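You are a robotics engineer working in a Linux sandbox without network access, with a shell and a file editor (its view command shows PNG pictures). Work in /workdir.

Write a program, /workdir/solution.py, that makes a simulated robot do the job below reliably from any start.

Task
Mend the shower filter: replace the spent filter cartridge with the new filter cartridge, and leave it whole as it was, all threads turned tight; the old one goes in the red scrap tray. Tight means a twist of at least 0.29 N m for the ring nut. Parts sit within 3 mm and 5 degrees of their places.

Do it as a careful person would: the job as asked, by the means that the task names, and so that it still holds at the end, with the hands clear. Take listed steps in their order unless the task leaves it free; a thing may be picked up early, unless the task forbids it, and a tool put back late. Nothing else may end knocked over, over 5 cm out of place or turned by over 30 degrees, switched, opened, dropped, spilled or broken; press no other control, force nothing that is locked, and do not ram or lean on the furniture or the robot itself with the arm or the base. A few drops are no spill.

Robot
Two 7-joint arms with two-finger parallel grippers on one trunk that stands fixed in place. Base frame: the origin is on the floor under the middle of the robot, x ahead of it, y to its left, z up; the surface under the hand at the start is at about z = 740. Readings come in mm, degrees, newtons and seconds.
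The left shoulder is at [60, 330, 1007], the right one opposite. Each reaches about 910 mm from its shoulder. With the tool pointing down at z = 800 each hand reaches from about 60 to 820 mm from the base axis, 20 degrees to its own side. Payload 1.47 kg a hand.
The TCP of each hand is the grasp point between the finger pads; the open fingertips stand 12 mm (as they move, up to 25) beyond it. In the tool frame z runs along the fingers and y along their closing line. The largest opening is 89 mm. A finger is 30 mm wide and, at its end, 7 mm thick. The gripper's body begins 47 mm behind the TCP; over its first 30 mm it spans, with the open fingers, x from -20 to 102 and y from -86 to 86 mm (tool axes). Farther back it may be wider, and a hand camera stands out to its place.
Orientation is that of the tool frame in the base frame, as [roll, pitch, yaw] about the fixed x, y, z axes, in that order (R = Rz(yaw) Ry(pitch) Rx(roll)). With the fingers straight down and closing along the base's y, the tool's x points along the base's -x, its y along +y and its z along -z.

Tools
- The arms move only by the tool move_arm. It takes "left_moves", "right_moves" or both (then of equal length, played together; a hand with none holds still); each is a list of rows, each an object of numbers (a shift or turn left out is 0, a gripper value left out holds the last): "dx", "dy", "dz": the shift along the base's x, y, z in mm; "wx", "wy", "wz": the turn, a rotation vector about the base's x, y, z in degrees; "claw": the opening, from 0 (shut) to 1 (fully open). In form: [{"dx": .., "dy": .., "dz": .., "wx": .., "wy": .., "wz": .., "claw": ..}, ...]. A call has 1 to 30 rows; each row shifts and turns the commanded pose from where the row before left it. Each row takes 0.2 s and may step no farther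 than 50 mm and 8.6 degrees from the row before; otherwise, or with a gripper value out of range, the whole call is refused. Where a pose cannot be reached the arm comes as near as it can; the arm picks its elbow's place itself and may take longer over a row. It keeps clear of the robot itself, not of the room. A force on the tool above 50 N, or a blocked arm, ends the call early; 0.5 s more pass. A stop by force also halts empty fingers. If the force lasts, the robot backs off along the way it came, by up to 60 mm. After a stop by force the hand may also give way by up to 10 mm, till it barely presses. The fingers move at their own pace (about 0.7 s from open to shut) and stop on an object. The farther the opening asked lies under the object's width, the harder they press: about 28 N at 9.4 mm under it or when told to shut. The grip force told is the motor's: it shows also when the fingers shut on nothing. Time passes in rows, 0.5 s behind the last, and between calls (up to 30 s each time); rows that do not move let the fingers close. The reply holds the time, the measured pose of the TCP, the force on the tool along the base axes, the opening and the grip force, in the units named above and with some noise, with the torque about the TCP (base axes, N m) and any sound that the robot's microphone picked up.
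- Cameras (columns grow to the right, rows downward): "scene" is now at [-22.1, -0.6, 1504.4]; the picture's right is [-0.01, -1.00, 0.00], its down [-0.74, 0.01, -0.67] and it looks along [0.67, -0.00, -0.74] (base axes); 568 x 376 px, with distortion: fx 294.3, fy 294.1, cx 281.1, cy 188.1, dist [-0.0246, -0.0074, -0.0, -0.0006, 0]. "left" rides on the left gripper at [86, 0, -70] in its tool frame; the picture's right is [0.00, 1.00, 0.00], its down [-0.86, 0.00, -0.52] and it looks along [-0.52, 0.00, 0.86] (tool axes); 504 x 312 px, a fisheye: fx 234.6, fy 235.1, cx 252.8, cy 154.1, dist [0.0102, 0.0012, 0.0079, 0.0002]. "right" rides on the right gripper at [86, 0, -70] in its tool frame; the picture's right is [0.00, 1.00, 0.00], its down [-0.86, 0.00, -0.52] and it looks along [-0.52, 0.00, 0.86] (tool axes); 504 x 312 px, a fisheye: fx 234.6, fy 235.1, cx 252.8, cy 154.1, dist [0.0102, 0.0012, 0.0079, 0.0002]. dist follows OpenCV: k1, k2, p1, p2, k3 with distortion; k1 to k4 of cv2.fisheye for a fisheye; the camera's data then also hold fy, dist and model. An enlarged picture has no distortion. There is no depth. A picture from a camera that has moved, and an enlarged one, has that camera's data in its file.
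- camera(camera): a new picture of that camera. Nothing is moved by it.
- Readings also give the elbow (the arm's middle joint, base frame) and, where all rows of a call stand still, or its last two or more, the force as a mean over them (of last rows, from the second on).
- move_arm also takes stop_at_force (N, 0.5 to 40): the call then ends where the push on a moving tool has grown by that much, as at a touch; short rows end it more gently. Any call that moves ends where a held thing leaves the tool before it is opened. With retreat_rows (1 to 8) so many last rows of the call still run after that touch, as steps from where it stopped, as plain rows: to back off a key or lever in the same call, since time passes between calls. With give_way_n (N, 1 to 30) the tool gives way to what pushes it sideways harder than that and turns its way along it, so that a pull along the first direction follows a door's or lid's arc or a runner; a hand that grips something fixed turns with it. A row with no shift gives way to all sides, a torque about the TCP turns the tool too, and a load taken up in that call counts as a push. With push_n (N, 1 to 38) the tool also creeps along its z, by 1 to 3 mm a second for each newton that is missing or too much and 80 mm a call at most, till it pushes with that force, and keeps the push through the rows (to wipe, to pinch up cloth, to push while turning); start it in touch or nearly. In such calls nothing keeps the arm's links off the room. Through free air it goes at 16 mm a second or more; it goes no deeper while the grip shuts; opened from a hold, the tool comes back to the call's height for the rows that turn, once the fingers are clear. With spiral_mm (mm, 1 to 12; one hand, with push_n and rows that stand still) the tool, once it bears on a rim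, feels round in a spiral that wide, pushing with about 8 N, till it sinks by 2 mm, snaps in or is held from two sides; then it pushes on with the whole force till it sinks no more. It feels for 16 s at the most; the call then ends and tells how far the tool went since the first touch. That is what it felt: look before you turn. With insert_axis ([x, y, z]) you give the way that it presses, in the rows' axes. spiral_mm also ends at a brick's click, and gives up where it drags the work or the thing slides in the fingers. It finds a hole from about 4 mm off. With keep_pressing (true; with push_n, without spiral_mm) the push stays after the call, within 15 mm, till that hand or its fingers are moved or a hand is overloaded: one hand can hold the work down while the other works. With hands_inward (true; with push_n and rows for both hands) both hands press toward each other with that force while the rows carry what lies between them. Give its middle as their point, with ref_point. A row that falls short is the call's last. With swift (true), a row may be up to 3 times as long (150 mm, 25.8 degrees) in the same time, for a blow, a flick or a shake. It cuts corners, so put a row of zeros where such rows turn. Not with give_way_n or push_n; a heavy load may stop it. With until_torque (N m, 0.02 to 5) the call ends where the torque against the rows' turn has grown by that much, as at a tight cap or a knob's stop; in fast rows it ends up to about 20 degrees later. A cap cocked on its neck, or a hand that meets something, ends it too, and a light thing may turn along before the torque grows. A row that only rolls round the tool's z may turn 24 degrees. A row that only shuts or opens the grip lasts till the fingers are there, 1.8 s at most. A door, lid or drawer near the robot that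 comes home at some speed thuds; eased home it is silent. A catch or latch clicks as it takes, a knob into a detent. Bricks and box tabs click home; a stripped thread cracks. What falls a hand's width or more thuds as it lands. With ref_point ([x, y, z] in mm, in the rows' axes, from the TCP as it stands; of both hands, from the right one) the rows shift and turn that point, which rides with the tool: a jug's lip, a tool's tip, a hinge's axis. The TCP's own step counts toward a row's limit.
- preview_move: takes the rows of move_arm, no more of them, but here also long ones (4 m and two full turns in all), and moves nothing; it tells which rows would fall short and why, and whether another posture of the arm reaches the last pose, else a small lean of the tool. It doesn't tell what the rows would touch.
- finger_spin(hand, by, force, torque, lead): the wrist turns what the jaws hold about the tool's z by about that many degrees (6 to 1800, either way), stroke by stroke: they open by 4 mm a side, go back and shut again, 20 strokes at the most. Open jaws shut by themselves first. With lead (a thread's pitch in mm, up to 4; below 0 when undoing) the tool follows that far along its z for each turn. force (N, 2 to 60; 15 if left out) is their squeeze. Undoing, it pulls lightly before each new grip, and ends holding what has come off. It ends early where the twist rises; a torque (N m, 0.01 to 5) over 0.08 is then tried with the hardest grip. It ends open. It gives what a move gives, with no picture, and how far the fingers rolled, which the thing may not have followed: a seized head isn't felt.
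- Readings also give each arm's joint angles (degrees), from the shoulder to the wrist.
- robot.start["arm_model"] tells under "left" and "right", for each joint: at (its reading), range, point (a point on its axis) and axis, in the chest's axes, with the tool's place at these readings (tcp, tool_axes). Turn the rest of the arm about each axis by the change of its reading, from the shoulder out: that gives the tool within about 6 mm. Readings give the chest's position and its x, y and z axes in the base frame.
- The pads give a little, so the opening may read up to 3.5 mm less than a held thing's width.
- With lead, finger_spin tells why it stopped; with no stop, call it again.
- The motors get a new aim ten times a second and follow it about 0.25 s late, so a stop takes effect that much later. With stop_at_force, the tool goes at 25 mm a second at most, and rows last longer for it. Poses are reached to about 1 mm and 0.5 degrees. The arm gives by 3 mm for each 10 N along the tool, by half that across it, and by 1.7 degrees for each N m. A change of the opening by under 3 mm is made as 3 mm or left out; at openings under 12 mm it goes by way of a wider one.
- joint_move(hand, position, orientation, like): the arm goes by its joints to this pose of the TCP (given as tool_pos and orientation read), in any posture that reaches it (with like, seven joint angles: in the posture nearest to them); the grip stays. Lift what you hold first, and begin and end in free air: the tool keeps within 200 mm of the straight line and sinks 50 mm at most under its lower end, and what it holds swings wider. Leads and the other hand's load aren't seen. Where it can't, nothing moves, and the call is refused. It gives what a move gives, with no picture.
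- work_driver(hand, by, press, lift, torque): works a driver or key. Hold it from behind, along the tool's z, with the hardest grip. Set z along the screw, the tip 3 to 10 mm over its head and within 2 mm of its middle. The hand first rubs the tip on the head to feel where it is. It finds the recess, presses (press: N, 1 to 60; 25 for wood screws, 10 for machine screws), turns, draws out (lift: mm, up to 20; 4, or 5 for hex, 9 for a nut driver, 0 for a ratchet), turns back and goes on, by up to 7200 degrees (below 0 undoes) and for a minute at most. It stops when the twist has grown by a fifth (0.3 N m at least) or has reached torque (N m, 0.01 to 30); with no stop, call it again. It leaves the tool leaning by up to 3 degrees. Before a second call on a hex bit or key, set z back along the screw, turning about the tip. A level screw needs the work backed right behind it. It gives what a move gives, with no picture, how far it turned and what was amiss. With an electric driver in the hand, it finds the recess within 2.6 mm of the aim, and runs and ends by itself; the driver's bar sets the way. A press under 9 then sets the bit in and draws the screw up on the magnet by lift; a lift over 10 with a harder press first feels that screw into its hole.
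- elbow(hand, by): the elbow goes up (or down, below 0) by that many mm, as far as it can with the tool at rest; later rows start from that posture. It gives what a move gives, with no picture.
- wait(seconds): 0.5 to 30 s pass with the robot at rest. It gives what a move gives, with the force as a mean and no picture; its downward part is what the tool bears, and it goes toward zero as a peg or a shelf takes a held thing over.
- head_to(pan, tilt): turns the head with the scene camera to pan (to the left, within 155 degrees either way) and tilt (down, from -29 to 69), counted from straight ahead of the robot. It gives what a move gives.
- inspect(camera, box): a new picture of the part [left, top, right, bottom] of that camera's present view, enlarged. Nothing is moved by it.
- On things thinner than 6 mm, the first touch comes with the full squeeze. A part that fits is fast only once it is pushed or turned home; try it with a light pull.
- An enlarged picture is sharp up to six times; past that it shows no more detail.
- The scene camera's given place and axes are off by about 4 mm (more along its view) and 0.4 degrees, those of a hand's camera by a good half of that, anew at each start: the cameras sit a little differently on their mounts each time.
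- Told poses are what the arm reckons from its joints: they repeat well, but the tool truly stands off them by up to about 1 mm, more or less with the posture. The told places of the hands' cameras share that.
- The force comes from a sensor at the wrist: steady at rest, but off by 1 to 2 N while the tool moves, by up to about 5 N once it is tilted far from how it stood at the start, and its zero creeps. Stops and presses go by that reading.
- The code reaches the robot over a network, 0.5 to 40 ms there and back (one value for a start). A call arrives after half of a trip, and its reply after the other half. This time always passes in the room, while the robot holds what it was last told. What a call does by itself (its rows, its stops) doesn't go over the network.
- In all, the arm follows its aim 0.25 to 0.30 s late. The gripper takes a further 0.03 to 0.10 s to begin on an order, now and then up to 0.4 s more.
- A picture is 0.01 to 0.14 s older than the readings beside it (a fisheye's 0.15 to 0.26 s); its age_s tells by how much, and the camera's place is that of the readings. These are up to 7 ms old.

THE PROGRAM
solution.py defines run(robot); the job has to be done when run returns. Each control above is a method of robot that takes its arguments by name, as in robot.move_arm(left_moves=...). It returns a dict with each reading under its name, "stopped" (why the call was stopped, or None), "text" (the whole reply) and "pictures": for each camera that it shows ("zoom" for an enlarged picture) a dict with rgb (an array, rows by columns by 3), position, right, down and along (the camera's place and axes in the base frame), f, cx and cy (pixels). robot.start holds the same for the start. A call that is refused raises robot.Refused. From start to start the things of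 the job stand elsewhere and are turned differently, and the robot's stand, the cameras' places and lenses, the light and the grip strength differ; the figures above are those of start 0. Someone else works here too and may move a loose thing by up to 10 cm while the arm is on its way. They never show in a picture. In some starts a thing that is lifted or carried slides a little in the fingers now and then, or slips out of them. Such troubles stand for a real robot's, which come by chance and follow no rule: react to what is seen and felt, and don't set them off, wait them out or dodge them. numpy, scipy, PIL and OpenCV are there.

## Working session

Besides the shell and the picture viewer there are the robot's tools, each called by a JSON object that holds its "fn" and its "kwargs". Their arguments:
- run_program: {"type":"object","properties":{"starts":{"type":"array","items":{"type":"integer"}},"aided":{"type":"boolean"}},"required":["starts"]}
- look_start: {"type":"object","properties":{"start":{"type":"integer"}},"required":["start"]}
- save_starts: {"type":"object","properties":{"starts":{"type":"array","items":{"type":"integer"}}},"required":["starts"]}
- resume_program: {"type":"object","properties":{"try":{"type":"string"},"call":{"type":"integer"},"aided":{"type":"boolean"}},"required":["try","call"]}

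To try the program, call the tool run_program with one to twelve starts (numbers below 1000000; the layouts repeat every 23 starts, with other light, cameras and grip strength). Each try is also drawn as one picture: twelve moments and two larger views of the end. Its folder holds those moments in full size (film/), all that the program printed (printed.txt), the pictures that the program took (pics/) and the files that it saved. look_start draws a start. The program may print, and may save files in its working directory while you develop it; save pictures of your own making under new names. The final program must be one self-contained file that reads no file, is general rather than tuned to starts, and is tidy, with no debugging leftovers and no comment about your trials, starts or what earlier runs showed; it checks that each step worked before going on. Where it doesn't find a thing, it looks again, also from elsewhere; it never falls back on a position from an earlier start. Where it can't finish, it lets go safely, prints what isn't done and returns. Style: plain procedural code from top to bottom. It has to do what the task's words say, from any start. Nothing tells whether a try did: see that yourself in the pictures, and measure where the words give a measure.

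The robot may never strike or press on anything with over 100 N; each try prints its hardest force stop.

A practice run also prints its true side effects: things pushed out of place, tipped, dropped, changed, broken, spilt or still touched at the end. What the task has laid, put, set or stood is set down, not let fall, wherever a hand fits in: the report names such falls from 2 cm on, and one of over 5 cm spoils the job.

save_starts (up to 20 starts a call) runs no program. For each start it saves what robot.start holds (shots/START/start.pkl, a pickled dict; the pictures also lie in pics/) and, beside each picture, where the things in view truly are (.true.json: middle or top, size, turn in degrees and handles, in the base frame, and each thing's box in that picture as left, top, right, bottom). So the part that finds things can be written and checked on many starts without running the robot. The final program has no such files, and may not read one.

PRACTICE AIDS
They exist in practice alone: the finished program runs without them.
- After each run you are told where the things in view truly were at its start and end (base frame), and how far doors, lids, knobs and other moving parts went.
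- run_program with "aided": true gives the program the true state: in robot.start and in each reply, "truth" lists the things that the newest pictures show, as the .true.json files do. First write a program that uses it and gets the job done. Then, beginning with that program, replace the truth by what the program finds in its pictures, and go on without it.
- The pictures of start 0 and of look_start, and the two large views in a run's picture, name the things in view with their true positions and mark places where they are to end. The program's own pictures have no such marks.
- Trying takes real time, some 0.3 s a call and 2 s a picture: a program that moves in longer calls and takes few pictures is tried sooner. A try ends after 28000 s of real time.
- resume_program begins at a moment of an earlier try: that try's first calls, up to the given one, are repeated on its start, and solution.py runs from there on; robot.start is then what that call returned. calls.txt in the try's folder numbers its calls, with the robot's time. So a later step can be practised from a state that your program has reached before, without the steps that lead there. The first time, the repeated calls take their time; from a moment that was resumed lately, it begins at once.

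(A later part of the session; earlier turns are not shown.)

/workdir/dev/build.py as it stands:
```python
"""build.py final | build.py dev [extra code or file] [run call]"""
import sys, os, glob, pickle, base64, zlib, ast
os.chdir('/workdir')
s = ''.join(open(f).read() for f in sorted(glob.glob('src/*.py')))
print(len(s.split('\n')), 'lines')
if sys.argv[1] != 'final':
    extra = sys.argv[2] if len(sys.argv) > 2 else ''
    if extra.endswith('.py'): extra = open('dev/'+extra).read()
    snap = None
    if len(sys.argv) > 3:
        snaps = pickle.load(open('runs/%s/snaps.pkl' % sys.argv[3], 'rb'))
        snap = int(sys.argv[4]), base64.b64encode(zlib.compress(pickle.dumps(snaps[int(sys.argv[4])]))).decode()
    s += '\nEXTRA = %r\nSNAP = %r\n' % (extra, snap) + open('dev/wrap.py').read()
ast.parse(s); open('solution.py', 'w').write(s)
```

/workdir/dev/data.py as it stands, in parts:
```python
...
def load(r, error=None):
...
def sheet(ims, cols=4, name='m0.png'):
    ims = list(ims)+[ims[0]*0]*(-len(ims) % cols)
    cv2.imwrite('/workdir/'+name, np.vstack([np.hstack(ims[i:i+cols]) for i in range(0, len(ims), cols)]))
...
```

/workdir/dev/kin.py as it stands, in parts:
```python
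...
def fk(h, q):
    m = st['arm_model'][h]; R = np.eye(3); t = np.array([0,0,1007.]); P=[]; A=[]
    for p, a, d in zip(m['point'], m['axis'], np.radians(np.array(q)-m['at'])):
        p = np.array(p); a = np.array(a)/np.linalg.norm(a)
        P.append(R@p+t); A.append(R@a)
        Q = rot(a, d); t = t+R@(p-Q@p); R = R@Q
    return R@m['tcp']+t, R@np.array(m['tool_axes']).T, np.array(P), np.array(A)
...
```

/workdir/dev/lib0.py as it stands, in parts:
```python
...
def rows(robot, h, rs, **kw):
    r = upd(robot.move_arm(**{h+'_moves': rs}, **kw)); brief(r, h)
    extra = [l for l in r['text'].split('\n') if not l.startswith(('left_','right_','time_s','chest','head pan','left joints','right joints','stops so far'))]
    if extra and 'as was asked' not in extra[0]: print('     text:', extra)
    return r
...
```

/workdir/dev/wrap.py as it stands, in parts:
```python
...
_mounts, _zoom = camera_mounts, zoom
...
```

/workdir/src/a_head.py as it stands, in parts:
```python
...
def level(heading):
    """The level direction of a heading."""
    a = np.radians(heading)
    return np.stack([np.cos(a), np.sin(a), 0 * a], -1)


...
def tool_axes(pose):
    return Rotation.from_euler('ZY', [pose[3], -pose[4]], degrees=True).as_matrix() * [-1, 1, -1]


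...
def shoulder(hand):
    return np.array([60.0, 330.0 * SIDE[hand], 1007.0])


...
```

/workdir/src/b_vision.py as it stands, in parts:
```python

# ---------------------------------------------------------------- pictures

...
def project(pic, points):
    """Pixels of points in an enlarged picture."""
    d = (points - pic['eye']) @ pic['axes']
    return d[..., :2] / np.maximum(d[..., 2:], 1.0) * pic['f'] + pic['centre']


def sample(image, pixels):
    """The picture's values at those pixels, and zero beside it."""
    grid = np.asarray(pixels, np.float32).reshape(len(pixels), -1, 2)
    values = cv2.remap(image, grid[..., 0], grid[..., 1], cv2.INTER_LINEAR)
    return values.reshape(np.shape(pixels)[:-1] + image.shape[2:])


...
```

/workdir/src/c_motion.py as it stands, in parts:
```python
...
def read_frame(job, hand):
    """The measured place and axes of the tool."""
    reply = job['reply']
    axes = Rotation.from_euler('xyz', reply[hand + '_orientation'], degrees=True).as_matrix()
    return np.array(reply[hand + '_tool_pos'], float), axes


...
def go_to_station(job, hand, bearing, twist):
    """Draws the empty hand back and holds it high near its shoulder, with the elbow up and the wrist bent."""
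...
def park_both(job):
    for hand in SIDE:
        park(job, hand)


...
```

{"fn": "resume_program", "kwargs": {"try": "067_start90", "call": 405, "aided": true}}

```text
start 90: the program ran to its end; ended at 829 s after 86 calls; force stops 0; side effects: none; picture: runs/069_start90/film.png
truly, at the start (base frame, mm): new filter cartridge middle [622.0, -81.0, 776.0], turned 140.0 degrees; strainer ring middle [658.0, 50.0, 862.0], turned -90.0 degrees; clear filter dome middle [658.0, 50.0, 832.0], turned -90.0 degrees; ring nut middle [658.0, 50.0, 785.0], turned -90.0 degrees; spent filter cartridge middle [658.0, 50.0, 829.0], turned -90.0 degrees; scrap top [698.0, 310.0, 744.0], turned -90.0 degrees
truly, at the end (base frame, mm): new filter cartridge middle [658.0, 50.0, 829.0], turned 152.0 degrees; strainer ring middle [658.0, 50.0, 862.0], turned -87.0 degrees; clear filter dome middle [658.0, 49.0, 832.0], turned -44.0 degrees; ring nut middle [658.0, 50.0, 793.0], turned -76.0 degrees; spent filter cartridge middle [697.0, 310.0, 780.0], turned -67.0 degrees; scrap top [698.0, 310.0, 744.0], turned -90.0 degrees; shower filter leaflet middle [889.0, -28.0, 873.0], turned -107.0 degrees; red scrap tray middle [698.0, 310.0, 752.0], turned -90.0 degrees
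EXC SystemExit()
END t=830 cpu=13 made slips=0
```

```bash
cd /workdir && python3 dev/build.py final && cp solution.py dev/final_v3.py && python3 - <<'E'
import ast,re
s=open('solution.py').read(); t=ast.parse(s)
print('max line', max(map(len,s.split('\n'))))
names=[n.name for n in t.body if isinstance(n,ast.FunctionDef)]+[x.id for n in t.body if isinstance(n,ast.Assign) for x in n.targets]
print('unused', [n for n in names if len(re.findall(r'\b%s\b'%n,s))<2])
print(re.findall(r'.*(?:truth|open\(|pickle|print\().*',s))
E
```

```text
1386 lines
max line 120
unused ['run']
["            print(f'Setback: {trouble}.')", '    print(f"Not done: {\'; \'.join(undone)}." if undone else \'Done: the cartridge is replaced and the ring nut is tight.\')']
```

{"fn": "run_program", "kwargs": {"starts": [2013,2014,2015,2016,2017,2018,2019,2020,2021,2022,2023,2024]}}

```text
start 2013: the program ran to its end; ended at 1461 s after 935 calls; force stops 0; side effects: none; picture: runs/070_start2013/film.png
truly, at the start (base frame, mm): new filter cartridge middle [749.0, -31.0, 776.0], turned -149.0 degrees; strainer ring middle [658.0, -100.0, 862.0], turned -90.0 degrees; clear filter dome middle [658.0, -100.0, 832.0], turned -90.0 degrees; ring nut middle [658.0, -100.0, 785.0], turned -90.0 degrees; spent filter cartridge middle [658.0, -100.0, 829.0], turned -90.0 degrees; scrap top [698.0, 160.0, 744.0], turned -90.0 degrees; red scrap tray middle [698.0, 160.0, 752.0], turned -90.0 degrees
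truly, at the end (base frame, mm): new filter cartridge middle [749.0, -31.0, 776.0], turned -149.0 degrees; strainer ring middle [288.0, 123.0, 747.0], turned -74.0 degrees; clear filter dome middle [559.0, -30.0, 765.0], turned -125.0 degrees; ring nut middle [581.0, -48.0, 768.0], turned -128.0 degrees; spent filter cartridge middle [658.0, -100.0, 829.0], turned -96.0 degrees; scrap top [698.0, 160.0, 744.0], turned -90.0 degrees
Setback: the clear dome slipped out of the fingers.
Setback: the strainer ring is not where it was.
Setback: the strainer ring was not found.
Setback: the strainer ring was not found.
Setback: the strainer ring was not found.
Setback: the strainer ring was not found.
Setback: the strainer ring was not found.
Setback: the strainer ring was not found.
Setback: the strainer ring was not found.
Setback: the strainer ring was not found.
Setback: the strainer ring was not found.
Setback: the strainer ring was not found.
Setback: the strainer ring was not found.
Setback: the strainer ring was not found.
Setback: the strainer ring was not found.
Setback: the strainer ring was not found.
Setback: the strainer ring was not found.
Setback: the strainer ring was not found.
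Setback: the strainer ring was not found.
Setback: the strainer ring was not found.
Not done: the new cartridge is not in its place; the strainer ring is not in its place; the clear dome is not in its place; the ring nut is not in its place; the spent cartridge is not in the scrap tray; the ring nut is not tight.

start 2014: the program ran to its end; ended at 1369 s after 779 calls; force stops 0; side effects: none; picture: runs/070_start2014/film.png
truly, at the start (base frame, mm): new filter cartridge middle [623.0, -232.0, 776.0], turned 154.0 degrees; strainer ring middle [658.0, 0.0, 862.0], turned -90.0 degrees; clear filter dome middle [658.0, 0.0, 832.0], turned -90.0 degrees; ring nut middle [658.0, 0.0, 785.0], turned -90.0 degrees; spent filter cartridge middle [658.0, 0.0, 829.0], turned -90.0 degrees; scrap top [698.0, 260.0, 744.0], turned -90.0 degrees; red scrap tray middle [698.0, 260.0, 752.0], turned -90.0 degrees
truly, at the end (base frame, mm): new filter cartridge middle [658.0, 1.0, 829.0], turned -177.0 degrees; strainer ring middle [657.0, 0.0, 862.0], turned -90.0 degrees; clear filter dome middle [658.0, 0.0, 832.0], turned -90.0 degrees; ring nut middle [658.0, 0.0, 785.0], turned -48.0 degrees; spent filter cartridge middle [697.0, 261.0, 780.0], turned -67.0 degrees; scrap top [698.0, 260.0, 744.0], turned -90.0 degrees
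Done: the cartridge is replaced and the ring nut is tight.

start 2015: the program ran to its end; ended at 1426 s after 820 calls; force stops 0; side effects: none; picture: runs/070_start2015/film.png
truly, at the start (base frame, mm): new filter cartridge middle [571.0, -159.0, 776.0], turned 0.0 degrees; strainer ring middle [708.0, -150.0, 862.0], turned -90.0 degrees; clear filter dome middle [708.0, -150.0, 832.0], turned -90.0 degrees; ring nut middle [708.0, -150.0, 785.0], turned -90.0 degrees; spent filter cartridge middle [708.0, -150.0, 829.0], turned -90.0 degrees; scrap top [748.0, 110.0, 744.0], turned -90.0 degrees
truly, at the end (base frame, mm): new filter cartridge middle [708.0, -149.0, 829.0], turned -2.0 degrees; strainer ring middle [707.0, -149.0, 862.0], turned -96.0 degrees; clear filter dome middle [709.0, -149.0, 832.0], turned -16.0 degrees; ring nut middle [708.0, -150.0, 785.0], turned 72.0 degrees; spent filter cartridge middle [749.0, 110.0, 780.0], turned -52.0 degrees; scrap top [748.0, 110.0, 744.0], turned -90.0 degrees
Setback: the clear dome slipped out of the fingers.
Setback: the clear dome does not rest as it seemed to.
Setback: the clear dome does not rest as it seemed to.
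Done: the cartridge is replaced and the ring nut is tight.

start 2016: the program ran to its end; ended at 1264 s after 728 calls; force stops 0; side effects: none; picture: runs/070_start2016/film.png
truly, at the start (base frame, mm): new filter cartridge middle [537.0, 53.0, 776.0], turned -108.0 degrees; strainer ring middle [658.0, 0.0, 862.0], turned -90.0 degrees; clear filter dome middle [658.0, 0.0, 832.0], turned -90.0 degrees; ring nut middle [658.0, 0.0, 785.0], turned -90.0 degrees; spent filter cartridge middle [658.0, 0.0, 829.0], turned -90.0 degrees; scrap top [698.0, 260.0, 744.0], turned -90.0 degrees; red scrap tray middle [698.0, 260.0, 752.0], turned -90.0 degrees
truly, at the end (base frame, mm): new filter cartridge middle [658.0, 0.0, 829.0], turned -107.0 degrees; strainer ring middle [659.0, 0.0, 862.0], turned -91.0 degrees; clear filter dome middle [659.0, 1.0, 832.0], turned -91.0 degrees; ring nut middle [658.0, 0.0, 785.0], turned 14.0 degrees; spent filter cartridge middle [701.0, 263.0, 780.0], turned -66.0 degrees; scrap top [698.0, 260.0, 744.0], turned -90.0 degrees
Done: the cartridge is replaced and the ring nut is tight.

start 2017: the program ran to its end; ended at 1185 s after 659 calls; force stops 0; side effects: none; picture: runs/070_start2017/film.png
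truly, at the start (base frame, mm): new filter cartridge middle [625.0, -159.0, 776.0], turned 124.0 degrees; strainer ring middle [658.0, 0.0, 862.0], turned -90.0 degrees; clear filter dome middle [658.0, 0.0, 832.0], turned -90.0 degrees; ring nut middle [658.0, 0.0, 785.0], turned -90.0 degrees; spent filter cartridge middle [658.0, 0.0, 829.0], turned -90.0 degrees; scrap top [698.0, 260.0, 744.0], turned -90.0 degrees
truly, at the end (base frame, mm): new filter cartridge middle [657.0, 0.0, 829.0], turned 137.0 degrees; strainer ring middle [657.0, 0.0, 862.0], turned -90.0 degrees; clear filter dome middle [658.0, 0.0, 832.0], turned -88.0 degrees; ring nut middle [658.0, 0.0, 785.0], turned -42.0 degrees; spent filter cartridge middle [701.0, 261.0, 780.0], turned -67.0 degrees; scrap top [698.0, 260.0, 744.0], turned -90.0 degrees
Done: the cartridge is replaced and the ring nut is tight.

start 2018: the program ran to its end; ended at 1228 s after 686 calls; force stops 0; side effects: none; picture: runs/070_start2018/film.png
truly, at the start (base frame, mm): new filter cartridge middle [731.0, -230.0, 776.0], turned -162.0 degrees; strainer ring middle [658.0, 0.0, 862.0], turned -90.0 degrees; clear filter dome middle [658.0, 0.0, 832.0], turned -90.0 degrees; ring nut middle [658.0, 0.0, 785.0], turned -90.0 degrees; spent filter cartridge middle [658.0, 0.0, 829.0], turned -90.0 degrees; scrap top [698.0, 260.0, 744.0], turned -90.0 degrees
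truly, at the end (base frame, mm): new filter cartridge middle [658.0, 1.0, 829.0], turned -141.0 degrees; strainer ring middle [659.0, 1.0, 862.0], turned -90.0 degrees; clear filter dome middle [659.0, 0.0, 832.0], turned -90.0 degrees; ring nut middle [658.0, 0.0, 785.0], turned 20.0 degrees; spent filter cartridge middle [700.0, 261.0, 780.0], turned -67.0 degrees; scrap top [698.0, 260.0, 744.0], turned -90.0 degrees
Done: the cartridge is replaced and the ring nut is tight.

start 2019: the program ran to its end; ended at 1210 s after 657 calls; force stops 0; side effects: none; picture: runs/070_start2019/film.png
truly, at the start (base frame, mm): new filter cartridge middle [718.0, -63.0, 776.0], turned -156.0 degrees; strainer ring middle [658.0, 100.0, 862.0], turned -90.0 degrees; clear filter dome middle [658.0, 100.0, 832.0], turned -90.0 degrees; ring nut middle [658.0, 100.0, 785.0], turned -90.0 degrees; spent filter cartridge middle [658.0, 100.0, 829.0], turned -90.0 degrees; scrap top [698.0, 360.0, 744.0], turned -90.0 degrees; red scrap tray middle [698.0, 360.0, 752.0], turned -90.0 degrees
truly, at the end (base frame, mm): new filter cartridge middle [658.0, 100.0, 829.0], turned -137.0 degrees; strainer ring middle [659.0, 99.0, 862.0], turned -83.0 degrees; clear filter dome middle [658.0, 100.0, 832.0], turned -60.0 degrees; ring nut middle [658.0, 100.0, 785.0], turned -14.0 degrees; spent filter cartridge middle [698.0, 358.0, 780.0], turned -67.0 degrees; scrap top [698.0, 360.0, 744.0], turned -90.0 degrees
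Done: the cartridge is replaced and the ring nut is tight.

start 2020: the program ran to its end; ended at 1202 s after 645 calls; force stops 0; side effects: none; picture: runs/070_start2020/film.png
truly, at the start (base frame, mm): new filter cartridge middle [736.0, -369.0, 776.0], turned 14.0 degrees; strainer ring middle [658.0, -100.0, 862.0], turned -90.0 degrees; clear filter dome middle [658.0, -100.0, 832.0], turned -90.0 degrees; ring nut middle [658.0, -100.0, 785.0], turned -90.0 degrees; spent filter cartridge middle [658.0, -100.0, 829.0], turned -90.0 degrees; scrap top [698.0, 160.0, 744.0], turned -90.0 degrees
truly, at the end (base frame, mm): new filter cartridge middle [658.0, -100.0, 829.0], turned 38.0 degrees; strainer ring middle [657.0, -100.0, 862.0], turned -64.0 degrees; clear filter dome middle [658.0, -100.0, 832.0], turned -104.0 degrees; ring nut middle [658.0, -100.0, 785.0], turned -37.0 degrees; spent filter cartridge middle [699.0, 162.0, 780.0], turned -70.0 degrees; scrap top [698.0, 160.0, 744.0], turned -90.0 degrees
Done: the cartridge is replaced and the ring nut is tight.

start 2021: the program ran to its end; ended at 1235 s after 680 calls; force stops 0; side effects: none; picture: runs/070_start2021/film.png
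truly, at the start (base frame, mm): new filter cartridge middle [602.0, -205.0, 776.0], turned -46.0 degrees; strainer ring middle [658.0, -100.0, 862.0], turned -90.0 degrees; clear filter dome middle [658.0, -100.0, 832.0], turned -90.0 degrees; ring nut middle [658.0, -100.0, 785.0], turned -90.0 degrees; spent filter cartridge middle [658.0, -100.0, 829.0], turned -90.0 degrees; scrap top [698.0, 160.0, 744.0], turned -90.0 degrees
truly, at the end (base frame, mm): new filter cartridge middle [658.0, -99.0, 829.0], turned -38.0 degrees; strainer ring middle [659.0, -99.0, 862.0], turned -90.0 degrees; clear filter dome middle [658.0, -99.0, 832.0], turned -93.0 degrees; ring nut middle [658.0, -100.0, 785.0], turned -70.0 degrees; spent filter cartridge middle [698.0, 160.0, 780.0], turned -69.0 degrees; scrap top [698.0, 160.0, 744.0], turned -90.0 degrees
Done: the cartridge is replaced and the ring nut is tight.

start 2022: the program ran to its end; ended at 1260 s after 687 calls; force stops 0; side effects: none; picture: runs/070_start2022/film.png
truly, at the start (base frame, mm): new filter cartridge middle [622.0, -81.0, 776.0], turned 140.0 degrees; strainer ring middle [658.0, 50.0, 862.0], turned -90.0 degrees; clear filter dome middle [658.0, 50.0, 832.0], turned -90.0 degrees; ring nut middle [658.0, 50.0, 785.0], turned -90.0 degrees; spent filter cartridge middle [658.0, 50.0, 829.0], turned -90.0 degrees; scrap top [698.0, 310.0, 744.0], turned -90.0 degrees
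truly, at the end (base frame, mm): new filter cartridge middle [657.0, 50.0, 829.0], turned 151.0 degrees; strainer ring middle [657.0, 50.0, 862.0], turned -89.0 degrees; clear filter dome middle [658.0, 50.0, 832.0], turned -90.0 degrees; ring nut middle [658.0, 50.0, 785.0], turned -3.0 degrees; spent filter cartridge middle [697.0, 311.0, 780.0], turned -65.0 degrees; scrap top [698.0, 310.0, 744.0], turned -90.0 degrees
Done: the cartridge is replaced and the ring nut is tight.

start 2023: the program ran to its end; ended at 1196 s after 656 calls; force stops 0; side effects: none; picture: runs/070_start2023/film.png
truly, at the start (base frame, mm): new filter cartridge middle [662.0, -220.0, 776.0], turned 126.0 degrees; strainer ring middle [658.0, -100.0, 862.0], turned -90.0 degrees; clear filter dome middle [658.0, -100.0, 832.0], turned -90.0 degrees; ring nut middle [658.0, -100.0, 785.0], turned -90.0 degrees; spent filter cartridge middle [658.0, -100.0, 829.0], turned -90.0 degrees; scrap top [698.0, 160.0, 744.0], turned -90.0 degrees
truly, at the end (base frame, mm): new filter cartridge middle [658.0, -100.0, 829.0], turned 147.0 degrees; strainer ring middle [659.0, -100.0, 862.0], turned -87.0 degrees; clear filter dome middle [658.0, -99.0, 832.0], turned -86.0 degrees; ring nut middle [658.0, -100.0, 785.0], turned -84.0 degrees; spent filter cartridge middle [699.0, 158.0, 780.0], turned -69.0 degrees; scrap top [698.0, 160.0, 744.0], turned -90.0 degrees
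Done: the cartridge is replaced and the ring nut is tight.

start 2024: the program ran to its end; ended at 1223 s after 646 calls; force stops 0; side effects: none; picture: runs/070_start2024/film.png
truly, at the start (base frame, mm): new filter cartridge middle [541.0, -120.0, 776.0], turned -98.0 degrees; strainer ring middle [658.0, -100.0, 862.0], turned -90.0 degrees; clear filter dome middle [658.0, -100.0, 832.0], turned -90.0 degrees; ring nut middle [658.0, -100.0, 785.0], turned -90.0 degrees; spent filter cartridge middle [658.0, -100.0, 829.0], turned -90.0 degrees; scrap top [698.0, 160.0, 744.0], turned -90.0 degrees
truly, at the end (base frame, mm): new filter cartridge middle [658.0, -99.0, 829.0], turned -101.0 degrees; strainer ring middle [659.0, -100.0, 862.0], turned -91.0 degrees; clear filter dome middle [659.0, -100.0, 832.0], turned -94.0 degrees; ring nut middle [658.0, -100.0, 785.0], turned 4.0 degrees; spent filter cartridge middle [693.0, 159.0, 780.0], turned -70.0 degrees; scrap top [698.0, 160.0, 744.0], turned -90.0 degrees
Done: the cartridge is replaced and the ring nut is tight.
```

View /workdir/runs/070_start2013/film.png

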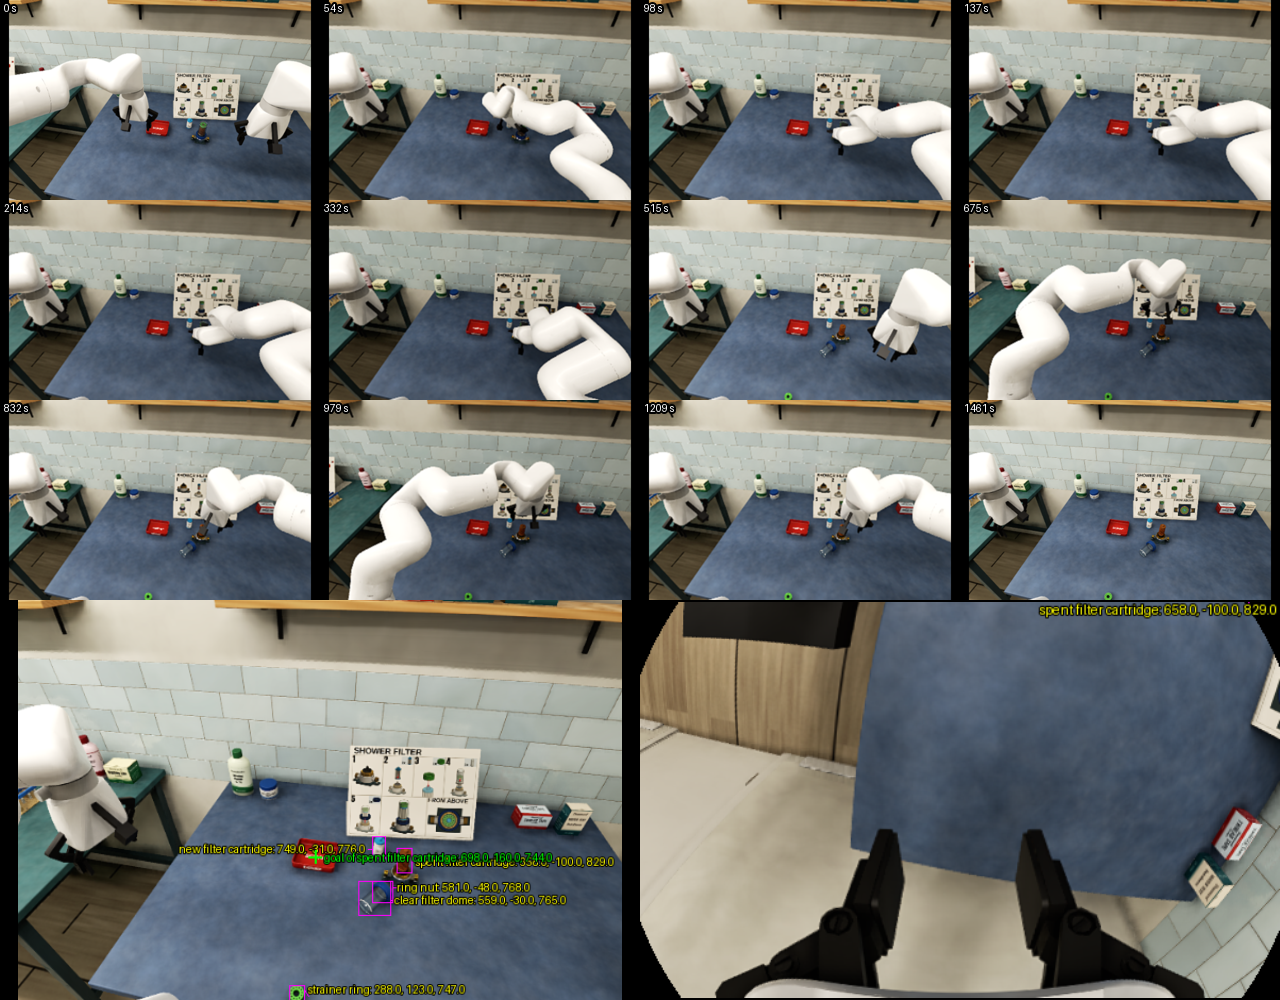

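```bash
cd /workdir && python3 - <<'E'
for r in ('070_start2013',):
    L=[l.split() for l in open(f'runs/{r}/calls.txt')]
    out=[];p=0
    for l in L:
        t=float(l[1]); out.append(f"{l[0]}:{l[3][0]}{t-p:.1f}"); p=t
    print(r); print(' '.join(out[205:340]))
E
ls runs/070_start2013/pics | head -130 | tr '\n' ' '; cat dev/data.py
```

```text
070_start2013
206:m1.2 207:m2.0 208:m2.8 209:m1.0 210:m1.4 211:m2.8 212:m1.1 213:m1.6 214:m2.8 215:m1.0 216:m1.4 217:m2.8 218:m1.2 219:m1.1 220:m1.8 221:m2.8 222:j2.1 223:m5.2 224:i0.0 225:m3.1 226:j2.7 227:i0.0 228:i0.0 229:i0.1 230:j5.2 231:m5.4 232:m1.2 233:i0.0 234:m2.1 235:i0.0 236:m1.3 237:m1.1 238:m3.4 239:m5.4 240:i0.2 241:m3.5 242:i0.0 243:m1.3 244:m1.4 245:m1.6 246:m2.2 247:j2.5 248:i0.1 249:i0.0 250:i0.1 251:i0.6 252:i0.6 253:i0.5 254:i0.6 255:i0.5 256:i0.6 257:i0.5 258:i0.6 259:i0.3 260:i0.4 261:i0.3 262:i0.4 263:i0.3 264:i0.3 265:i0.4 266:i0.3 267:j6.1 268:m5.2 269:m1.2 270:i0.0 271:m1.1 272:m3.0 273:j2.7 274:i0.0 275:i0.0 276:i0.1 277:i0.6 278:i0.3 279:i0.3 280:j2.4 281:m5.2 282:i0.0 283:i0.0 284:i0.3 285:i0.2 286:i0.3 287:i0.2 288:m3.3 289:j2.2 290:j2.0 291:m5.6 292:i0.0 293:i0.0 294:i0.3 295:m2.6 296:j2.7 297:j2.3 298:m5.2 299:i0.0 300:i0.0 301:i0.3 302:i0.2 303:i0.3 304:m3.2 305:j2.3 306:j2.6 307:m5.2 308:i0.0 309:i0.1 310:i0.2 311:m3.3 312:j2.6 313:i0.0 314:i0.0 315:i0.2 316:i0.6 317:i0.2 318:j2.4 319:m5.2 320:i0.0 321:i0.0 322:i0.3 323:i0.2 324:i0.3 325:i0.3 326:m3.2 327:j2.2 328:j2.7 329:m4.7 330:i0.1 331:i0.0 332:i0.3 333:m2.6 334:j2.7 335:j2.1 336:m5.2 337:i0.0 338:i0.0 339:i0.2 340:i0.3
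000_left.json 000_left.png 000_right.json 000_right.png 000_scene.json 000_scene.png 003_zoom.json 003_zoom.png 004_zoom.json 004_zoom.png 006_zoom.json 006_zoom.png 010_zoom.json 010_zoom.png 012_zoom.json 012_zoom.png 014_zoom.json 014_zoom.png 021_zoom.json 021_zoom.png 023_zoom.json 023_zoom.png 026_zoom.json 026_zoom.png 028_zoom.json 028_zoom.png 032_zoom.json 032_zoom.png 033_zoom.json 033_zoom.png 034_zoom.json 034_zoom.png 035_zoom.json 035_zoom.png 036_zoom.json 036_zoom.png 265_zoom.json 265_zoom.png 268_zoom.json 268_zoom.png 269_zoom.json 269_zoom.png 270_zoom.json 270_zoom.png 275_zoom.json 275_zoom.png 277_zoom.json 277_zoom.png 282_zoom.json 282_zoom.png 285_zoom.json 285_zoom.png 291_zoom.json 291_zoom.png 292_zoom.json 292_zoom.png 293_zoom.json 293_zoom.png 294_zoom.json 294_zoom.png 295_zoom.json 295_zoom.png 296_zoom.json 296_zoom.png 297_zoom.json 297_zoom.png 298_zoom.json 298_zoom.png 299_zoom.json 299_zoom.png 300_zoom.json 300_zoom.png 301_zoom.json 301_zoom.png 302_zoom.json 302_zoom.png 303_zoom.json 303_zoom.png 304_zoom.json 304_zoom.png 305_zoom.json 305_zoom.png 306_zoom.json 306_zoom.png 307_zoom.json 307_zoom.png 308_zoom.json 308_zoom.png 309_zoom.json 309_zoom.png 314_zoom.json 314_zoom.png 318_zoom.json 318_zoom.png 319_zoom.json 319_zoom.png 320_zoom.json 320_zoom.png 321_zoom.json 321_zoom.png 322_zoom.json 322_zoom.png 323_zoom.json 323_zoom.png 326_zoom.json 326_zoom.png 327_zoom.json 327_zoom.png 328_zoom.json 328_zoom.png 329_zoom.json 329_zoom.png 330_zoom.json 330_zoom.png 331_zoom.json 331_zoom.png 337_zoom.json 337_zoom.png 338_zoom.json 338_zoom.png 339_zoom.json 339_zoom.png 344_zoom.json 344_zoom.png 345_zoom.json 345_zoom.png 346_zoom.json 346_zoom.png 347_zoom.json 347_zoom.png import sys, json, glob, pickle, time, os,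 numpy as np, cv2
np.set_printoptions(precision=2, suppress=True, linewidth=200)
src = ''.join(open('/workdir/src/'+f).read() for f in sorted(os.listdir('/workdir/src')) if f.endswith('.py'))
exec(compile(src, 'sol', 'exec'))
NAMES = dict(old='spent filter cartridge', new='new filter cartridge', strainer='strainer ring', dome='clear filter dome', nut='ring nut')
GAIN = {}
def records(pattern):
    out = []
    for d in sorted(glob.glob('/workdir/runs/'+pattern)):
        if not os.path.exists(d+'/recs.pkl'): continue
        rs = pickle.load(open(d+'/recs.pkl','rb')); zs = sorted(glob.glob(d+'/pics/*zoom.json'), key=lambda f: int(os.path.basename(f).split('_')[0]))
        zs = zs[len(zs)-len(rs):] if len(zs) >= len(rs) else zs
        for r, z in zip(rs, zs):
            r['path'] = z[:-5]; r['run'] = os.path.basename(d); out.append(r)
    return out
def load(r, error=None):
    p = json.load(open(r['path']+'.json')); im = cv2.imread(r['path']+'.png')[:, :, ::-1]
    e = r['error'] if error is None else error
    eye = np.array(p['position']) + (e if r['frame'] is None else r['frame'][1]@e)
    key = r['run'], r['camera']
    if key not in GAIN:
        f0 = os.path.dirname(r['path'])+'/000_%s.png' % r['camera']
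        GAIN[key] = r.get('gain') if r.get('gain') is not None else white_balance(cv2.imread(f0)[:, :, ::-1])
    d = np.linalg.norm((r['point'] if 'point' in r else middle_of(r['name'], r['foot'], r['axis']) if 'name' in r else np.array([640,0,740]))-eye)
    return dict(raw=im, scale=p['f']/d, rgb=cv2.GaussianBlur(im.astype(np.float32), (0,0), 0.8)*GAIN[key], f=p['f'], centre=np.array([p['cx'], p['cy']]), eye=eye,
                axes=np.column_stack([p['right'], p['down'], p['along']]), flip=r['camera'] != 'scene')
def draw(p, name=None, foot=None, axis=None, size=378, text='', img=None):
    im = p['raw'][:, :, ::-1] if img is None else np.dstack([np.clip(img*255,0,255)]*3)
    k = size/im.shape[1]
    im = cv2.resize((255*(im/255)**.7).astype(np.uint8), (size, int(round(im.shape[0]*k))), interpolation=cv2.INTER_AREA if k < 1 else cv2.INTER_LINEAR)
    if name and foot is not None:
        for a in project(p, outline(name, foot, axis, p['eye'])[0]):
            if abs(a).max() < 5000: cv2.circle(im, (int((a[0]+.5)*k), int((a[1]+.5)*k)), 0 if size < 500 else 1, (0,255,255), -1)
    im = np.ascontiguousarray(im[::-1, ::-1] if p['flip'] else im)
    im = cv2.copyMakeBorder(im, 0, max(0, size-im.shape[0]), 0, 0, cv2.BORDER_CONSTANT)[:size]
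    cv2.putText(im, text, (3,14), 0, .45, (0,0,0), 3); cv2.putText(im, text, (3,14), 0, .45, (255,255,255), 1)
    return im
def sheet(ims, cols=4, name='m0.png'):
    ims = list(ims)+[ims[0]*0]*(-len(ims) % cols)
    cv2.imwrite('/workdir/'+name, np.vstack([np.hstack(ims[i:i+cols]) for i in range(0, len(ims), cols)]))
def true_pose(r, name):
    t = r['truth'].get(NAMES[name])
    if not t: return None
    if t['tilt'] <= 1: a = UP
    else: return None
    return np.array(t['centre'])-a*PARTS[name]['height']/2, a
```

```bash
cd /workdir/dev && ls ../shots | tr '\n' ' '; cat > t_table.py <<'E'
from data import *
G = np.stack(np.meshgrid(np.arange(1200, 0, -5.0), np.arange(900, -900, -5.0), indexing='ij'), -1)
ims=[]
for s in sorted(map(int, os.listdir('../shots')))[:24]:
    st = pickle.load(open(f'../shots/{s}/start.pkl','rb')); p = st['pictures']['scene']
    pic = dict(eye=np.array(p['position']), axes=np.column_stack([p['right'],p['down'],p['along']]), f=p['f'], centre=np.array([p['cx'],p['cy']]))
    im = sample(np.asarray(p['rgb']), project(pic, np.dstack([G, np.full(G.shape[:2], 740.)])))[:, :, ::-1].copy()
    cv2.rectangle(im, (60, 30), (300, 180), (0,255,255), 1)
    cv2.putText(im, f"{s} {st['head pan, tilt']}", (3,232), 0, .45, (255,255,255), 1)
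    ims.append(im)
sheet(ims, 4)
print(json.dumps(st['arm_model']['left'])[:1500]); print(st.keys())
E
python3 t_table.py
```

```text
0 1 10 11 12 13 14 15 16 17 18 19 2 20 21 22 3 4 5 6 7 8 9 {"at": [46.13, -11.69, -7.16, 100.08, -1.45, 91.51, -140.91], "range": [[-175.0, 175.0], [-116.0, 118.0], [-175.0, 175.0], [-3.0, 181.0], [-175.0, 175.0], [-95.0, 178.0], [-175.0, 175.0]], "point": [[60.0, 330.0, 0.0], [60.0, 330.0, 0.0], [18.9, 372.8, 286.9], [58.9, 340.5, 297.5], [324.3, 127.5, 384.0], [324.3, 127.5, 384.0], [383.3, 79.6, 287.0]], "axis": [[0.0, 0.0, -1.0], [0.721, 0.693, 0.0], [0.1404, -0.146, -0.9793], [0.6308, 0.7756, -0.0252], [-0.776, 0.6302, -0.0264], [0.6305, 0.7762, 0.0], [0.0, 0.0, 1.0]], "slides": [false, false, false, false, false, false, false], "tcp": [383.3, 79.6, 137.2], "tool_axes": [[-1.0, -0.0001, 0.0], [-0.0001, 1.0, 0.0], [0.0, 0.0, -1.0]]}
dict_keys(['stopped', 'text', 'time_s', 'left_tool_pos', 'left_orientation', 'left_wrist_force', 'left_ft_torque', 'left_gripper_width', 'left_gripper_force', 'left_joint angles', 'left_elbow', 'right_tool_pos', 'right_orientation', 'right_wrist_force', 'right_ft_torque', 'right_gripper_width', 'right_gripper_force', 'right_joint angles', 'right_elbow', 'chest position', 'chest axes', 'head pan, tilt', 'pictures', 'arm_model'])
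```

View /workdir/m0.png

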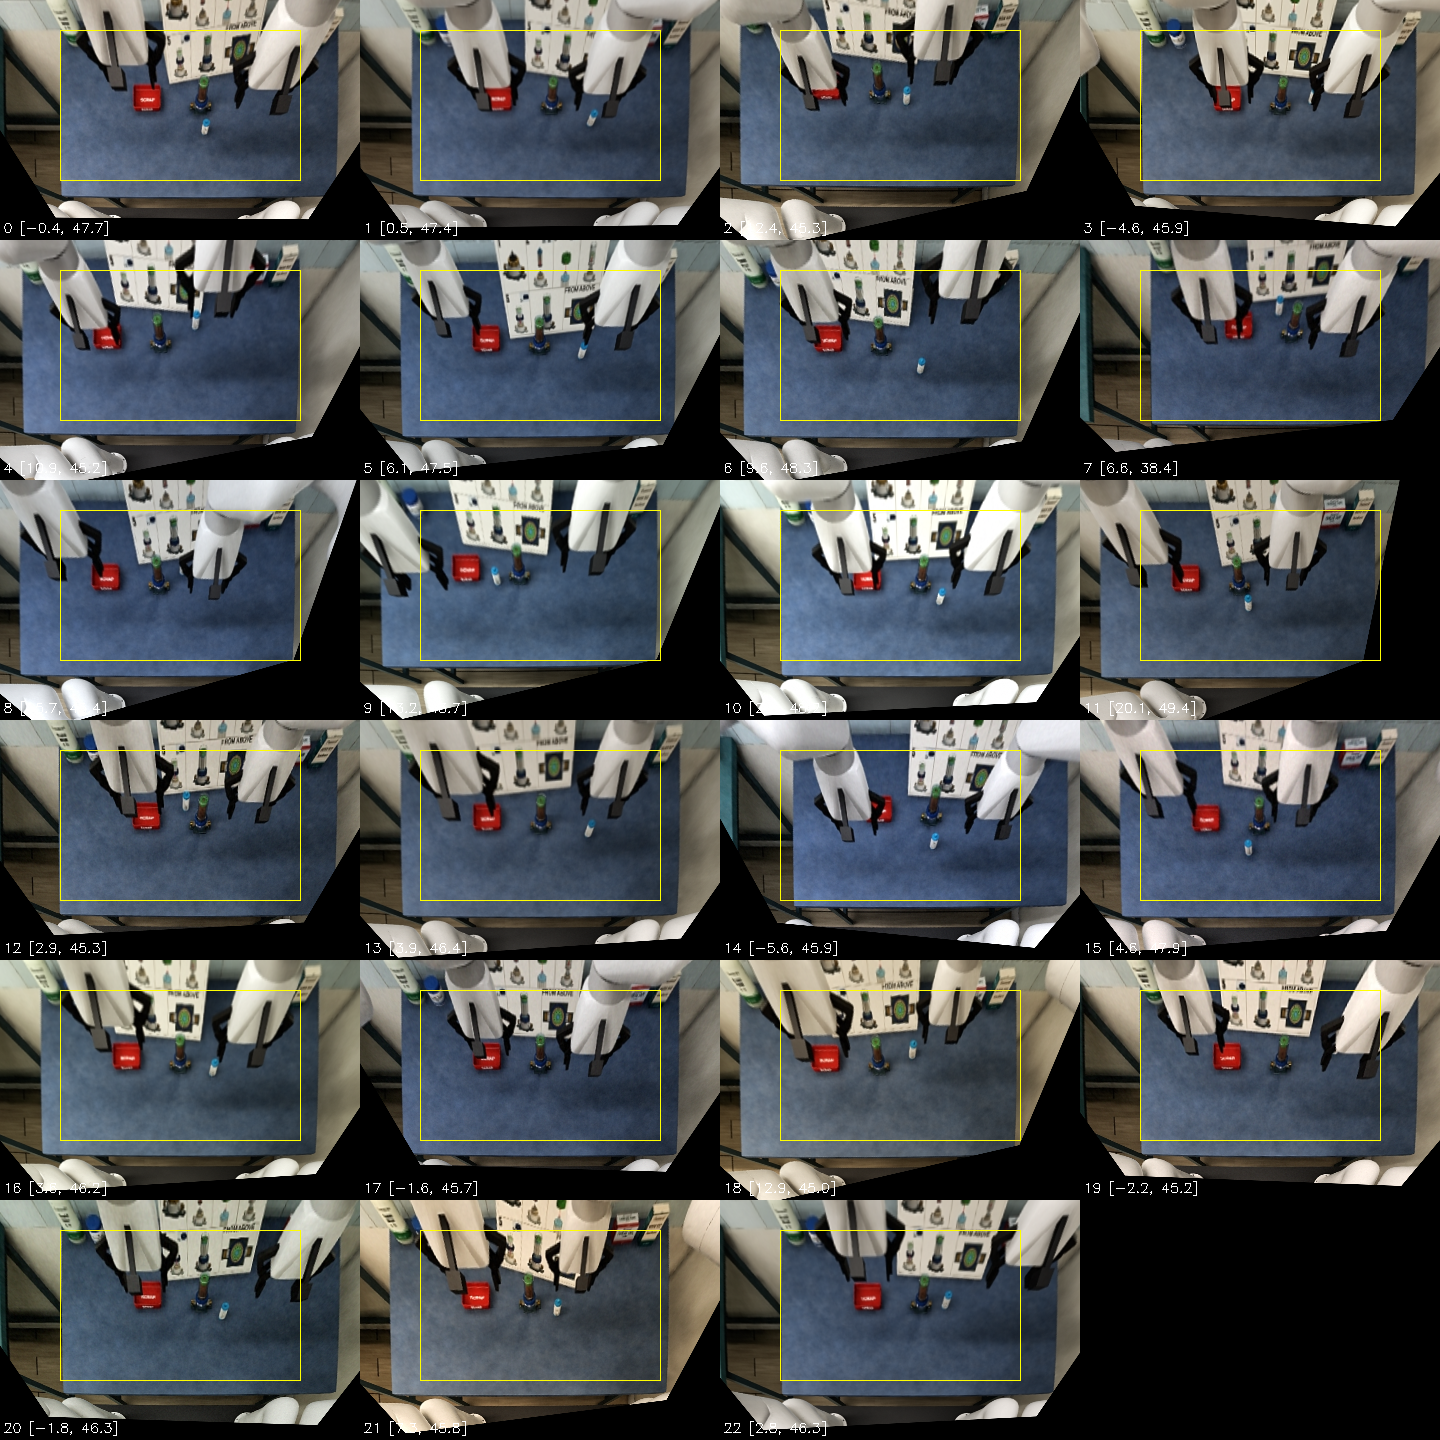

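```bash
cd /workdir && ls dev/x_*.py && cat > dev/x_near.py <<'E'
def work(job):
    robot = job['robot']; hand = 'left'
    park_both(job)
    why = {}
    for bearing in (20, -45):
        for twist in (23, 45, 90, 113, 180, 300):
            go_to_station(job, hand, bearing, twist)
            line = ''
            for d in (180, 220, 260, 300, 350, 400):
                line += ' | %d ' % d
                for lean in (-45, 0, 10, 25, 35, 45):
                    place, axes = read_frame(job, hand); rows = []
                    for z in (900, 775):
                        pose = np.r_[(shoulder(hand) + d * level(bearing))[:2], z, bearing + twist, lean]
                        turn = Rotation.from_matrix(tool_axes(pose) @ axes.T).as_rotvec(degrees=True)
                        rows.append(dict(zip(('dx', 'dy', 'dz', 'wx', 'wy', 'wz'), np.r_[pose[:3] - place, turn].tolist())))
                        place, axes = pose[:3], tool_axes(pose)
                    t = robot.r.preview_move(left_moves=rows)['text']
                    import re
                    key = re.sub(r'[-\d.]+', '#', t)[:260]
                    line += str(why.setdefault(key, len(why)) % 10)
            print(bearing, twist, line)
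    for k, v in why.items(): print(v, k)
E
python3 dev/build.py dev x_near.py
```

```text
dev/x_break.py
dev/x_chat.py
dev/x_low.py
dev/x_nip.py
dev/x_stage.py
1386 lines
```

{"fn": "run_program", "kwargs": {"starts": [81], "aided": true}}

```text
start 81: the program ran to its end; ended at 39 s after 446 calls; force stops 0; side effects: none; picture: runs/071_start81/film.png
truly, at the start (base frame, mm): new filter cartridge middle [749.0, -31.0, 776.0], turned -149.0 degrees; strainer ring middle [658.0, -100.0, 862.0], turned -90.0 degrees; clear filter dome middle [658.0, -100.0, 832.0], turned -90.0 degrees; ring nut middle [658.0, -100.0, 785.0], turned -90.0 degrees; spent filter cartridge middle [658.0, -100.0, 829.0], turned -90.0 degrees; scrap top [698.0, 160.0, 744.0], turned -90.0 degrees
truly, at the end (base frame, mm): new filter cartridge middle [749.0, -31.0, 776.0], turned -149.0 degrees; strainer ring middle [658.0, -100.0, 862.0], turned -90.0 degrees; clear filter dome middle [658.0, -100.0, 832.0], turned -90.0 degrees; ring nut middle [658.0, -100.0, 785.0], turned -90.0 degrees; spent filter cartridge middle [658.0, -100.0, 829.0], turned -90.0 degrees; scrap top [698.0, 160.0, 744.0], turned -90.0 degrees
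Not done: the new cartridge is not in its place; the strainer ring is not in its place; the clear do
END t=38 cpu=1 made slips=0
```

```bash
cd /workdir && cat runs/071_start81/log.txt | cut -c1-330
```

```text
20 23  | 180 001223 | 220 000122 | 260 000415 | 300 000005 | 350 000000 | 400 000000
20 45  | 180 001617 | 220 000811 | 260 000000 | 300 000000 | 350 000000 | 400 000000
20 90  | 180 000000 | 220 000000 | 260 000000 | 300 000000 | 350 000000 | 400 000000
20 113  | 180 000000 | 220 000000 | 260 000000 | 300 000000 | 350 000000 | 400 000000
20 180  | 180 300000 | 220 300000 | 260 300000 | 300 300000 | 350 000000 | 400 000000
20 300  | 180 001110 | 220 000000 | 260 000000 | 300 000000 | 350 000000 | 400 000000
-45 23  | 180 001222 | 220 000122 | 260 000415 | 300 000005 | 350 000000 | 400 000000
-45 45  | 180 001617 | 220 000811 | 260 000000 | 300 000000 | 350 000000 | 400 000000
-45 90  | 180 000000 | 220 000000 | 260 000000 | 300 000000 | 350 000000 | 400 000000
-45 113  | 180 000000 | 220 000000 | 260 000000 | 300 000000 | 350 000000 | 400 000000
-45 180  | 180 300000 | 220 300000 | 260 300000 | 300 500000 | 350 000000 | 400 000000
-45 300  | 180 001110 | 220 000000 | 260 000000 | 300 000000 | 350 000000 | 400 000000
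0 every row is in reach
1 left hand would fall short: row # (row #: joint #, # at its end (# is at the shoulder); short by # mm and # degrees; another posture of the arm reaches the last pose)
2 left hand would fall short: row #, # (row #: joint #, # at its end (# is at the shoulder); short by # mm and # degrees; no clear posture reaches the last pose from here; it does with the tool turned by [#, #, #] degrees about the base axes)
3 left hand would fall short: row #, # (row #: joint # at its end (# is at the shoulder); short by # mm and # degrees; no clear posture reaches the last pose from here; it does with the tool turned by [#, #, #] degrees about the base axes)
4 left hand would fall short: row # (row #: the arm would meet the robot's body; short by # mm and # degrees; another posture of the arm reaches the last pose)
5 left hand would fall short: row #, # (row #: joint # at its end (# is at the shoulder); short by # mm and # degrees; another posture of the arm reaches the last pose)
6 left hand would fall short: row # (row #: joint #, # at its end (# is at the shoulder); short by # mm and # degrees; no clear posture reaches the last pose from here; it does with the tool turned by [#, #, #] degrees about the base axes)
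7 left hand would fall short: row #, # (row #: the arm would meet the robot's body; short by # mm and # degrees; another posture of the arm reaches the last pose)
8 left hand would fall short: row # (row #: joint # at its end (# is at the shoulder); short by # mm and # degrees; another posture of the arm reaches the last pose)
Not done: the new cartridge is not in its place; the strainer ring is not in its place; the clear dome is not in its place; the ring nut is not in its place; the spent cartridge is not in the scrap tray.
```

```bash
cd /workdir/dev && python3 - <<'E'
import cv2, numpy as np
from data import sheet
ims=[]
for n in (275,277,282,285,291,292):
    im=cv2.imread(f'../runs/070_start2013/pics/{n}_zoom.png'); print(n, im.shape)
    im=cv2.resize((255*(im/255)**.7).astype(np.uint8),(420,420))
    if n<290: im=np.ascontiguousarray(im[::-1,::-1])
    cv2.putText(im,str(n),(3,14),0,.5,(0,255,255),1); ims.append(im)
sheet(ims,3)
E
```

```text
275 (504, 504, 3)
277 (504, 504, 3)
282 (504, 504, 3)
285 (504, 504, 3)
291 (377, 568, 3)
292 (377, 568, 3)
```

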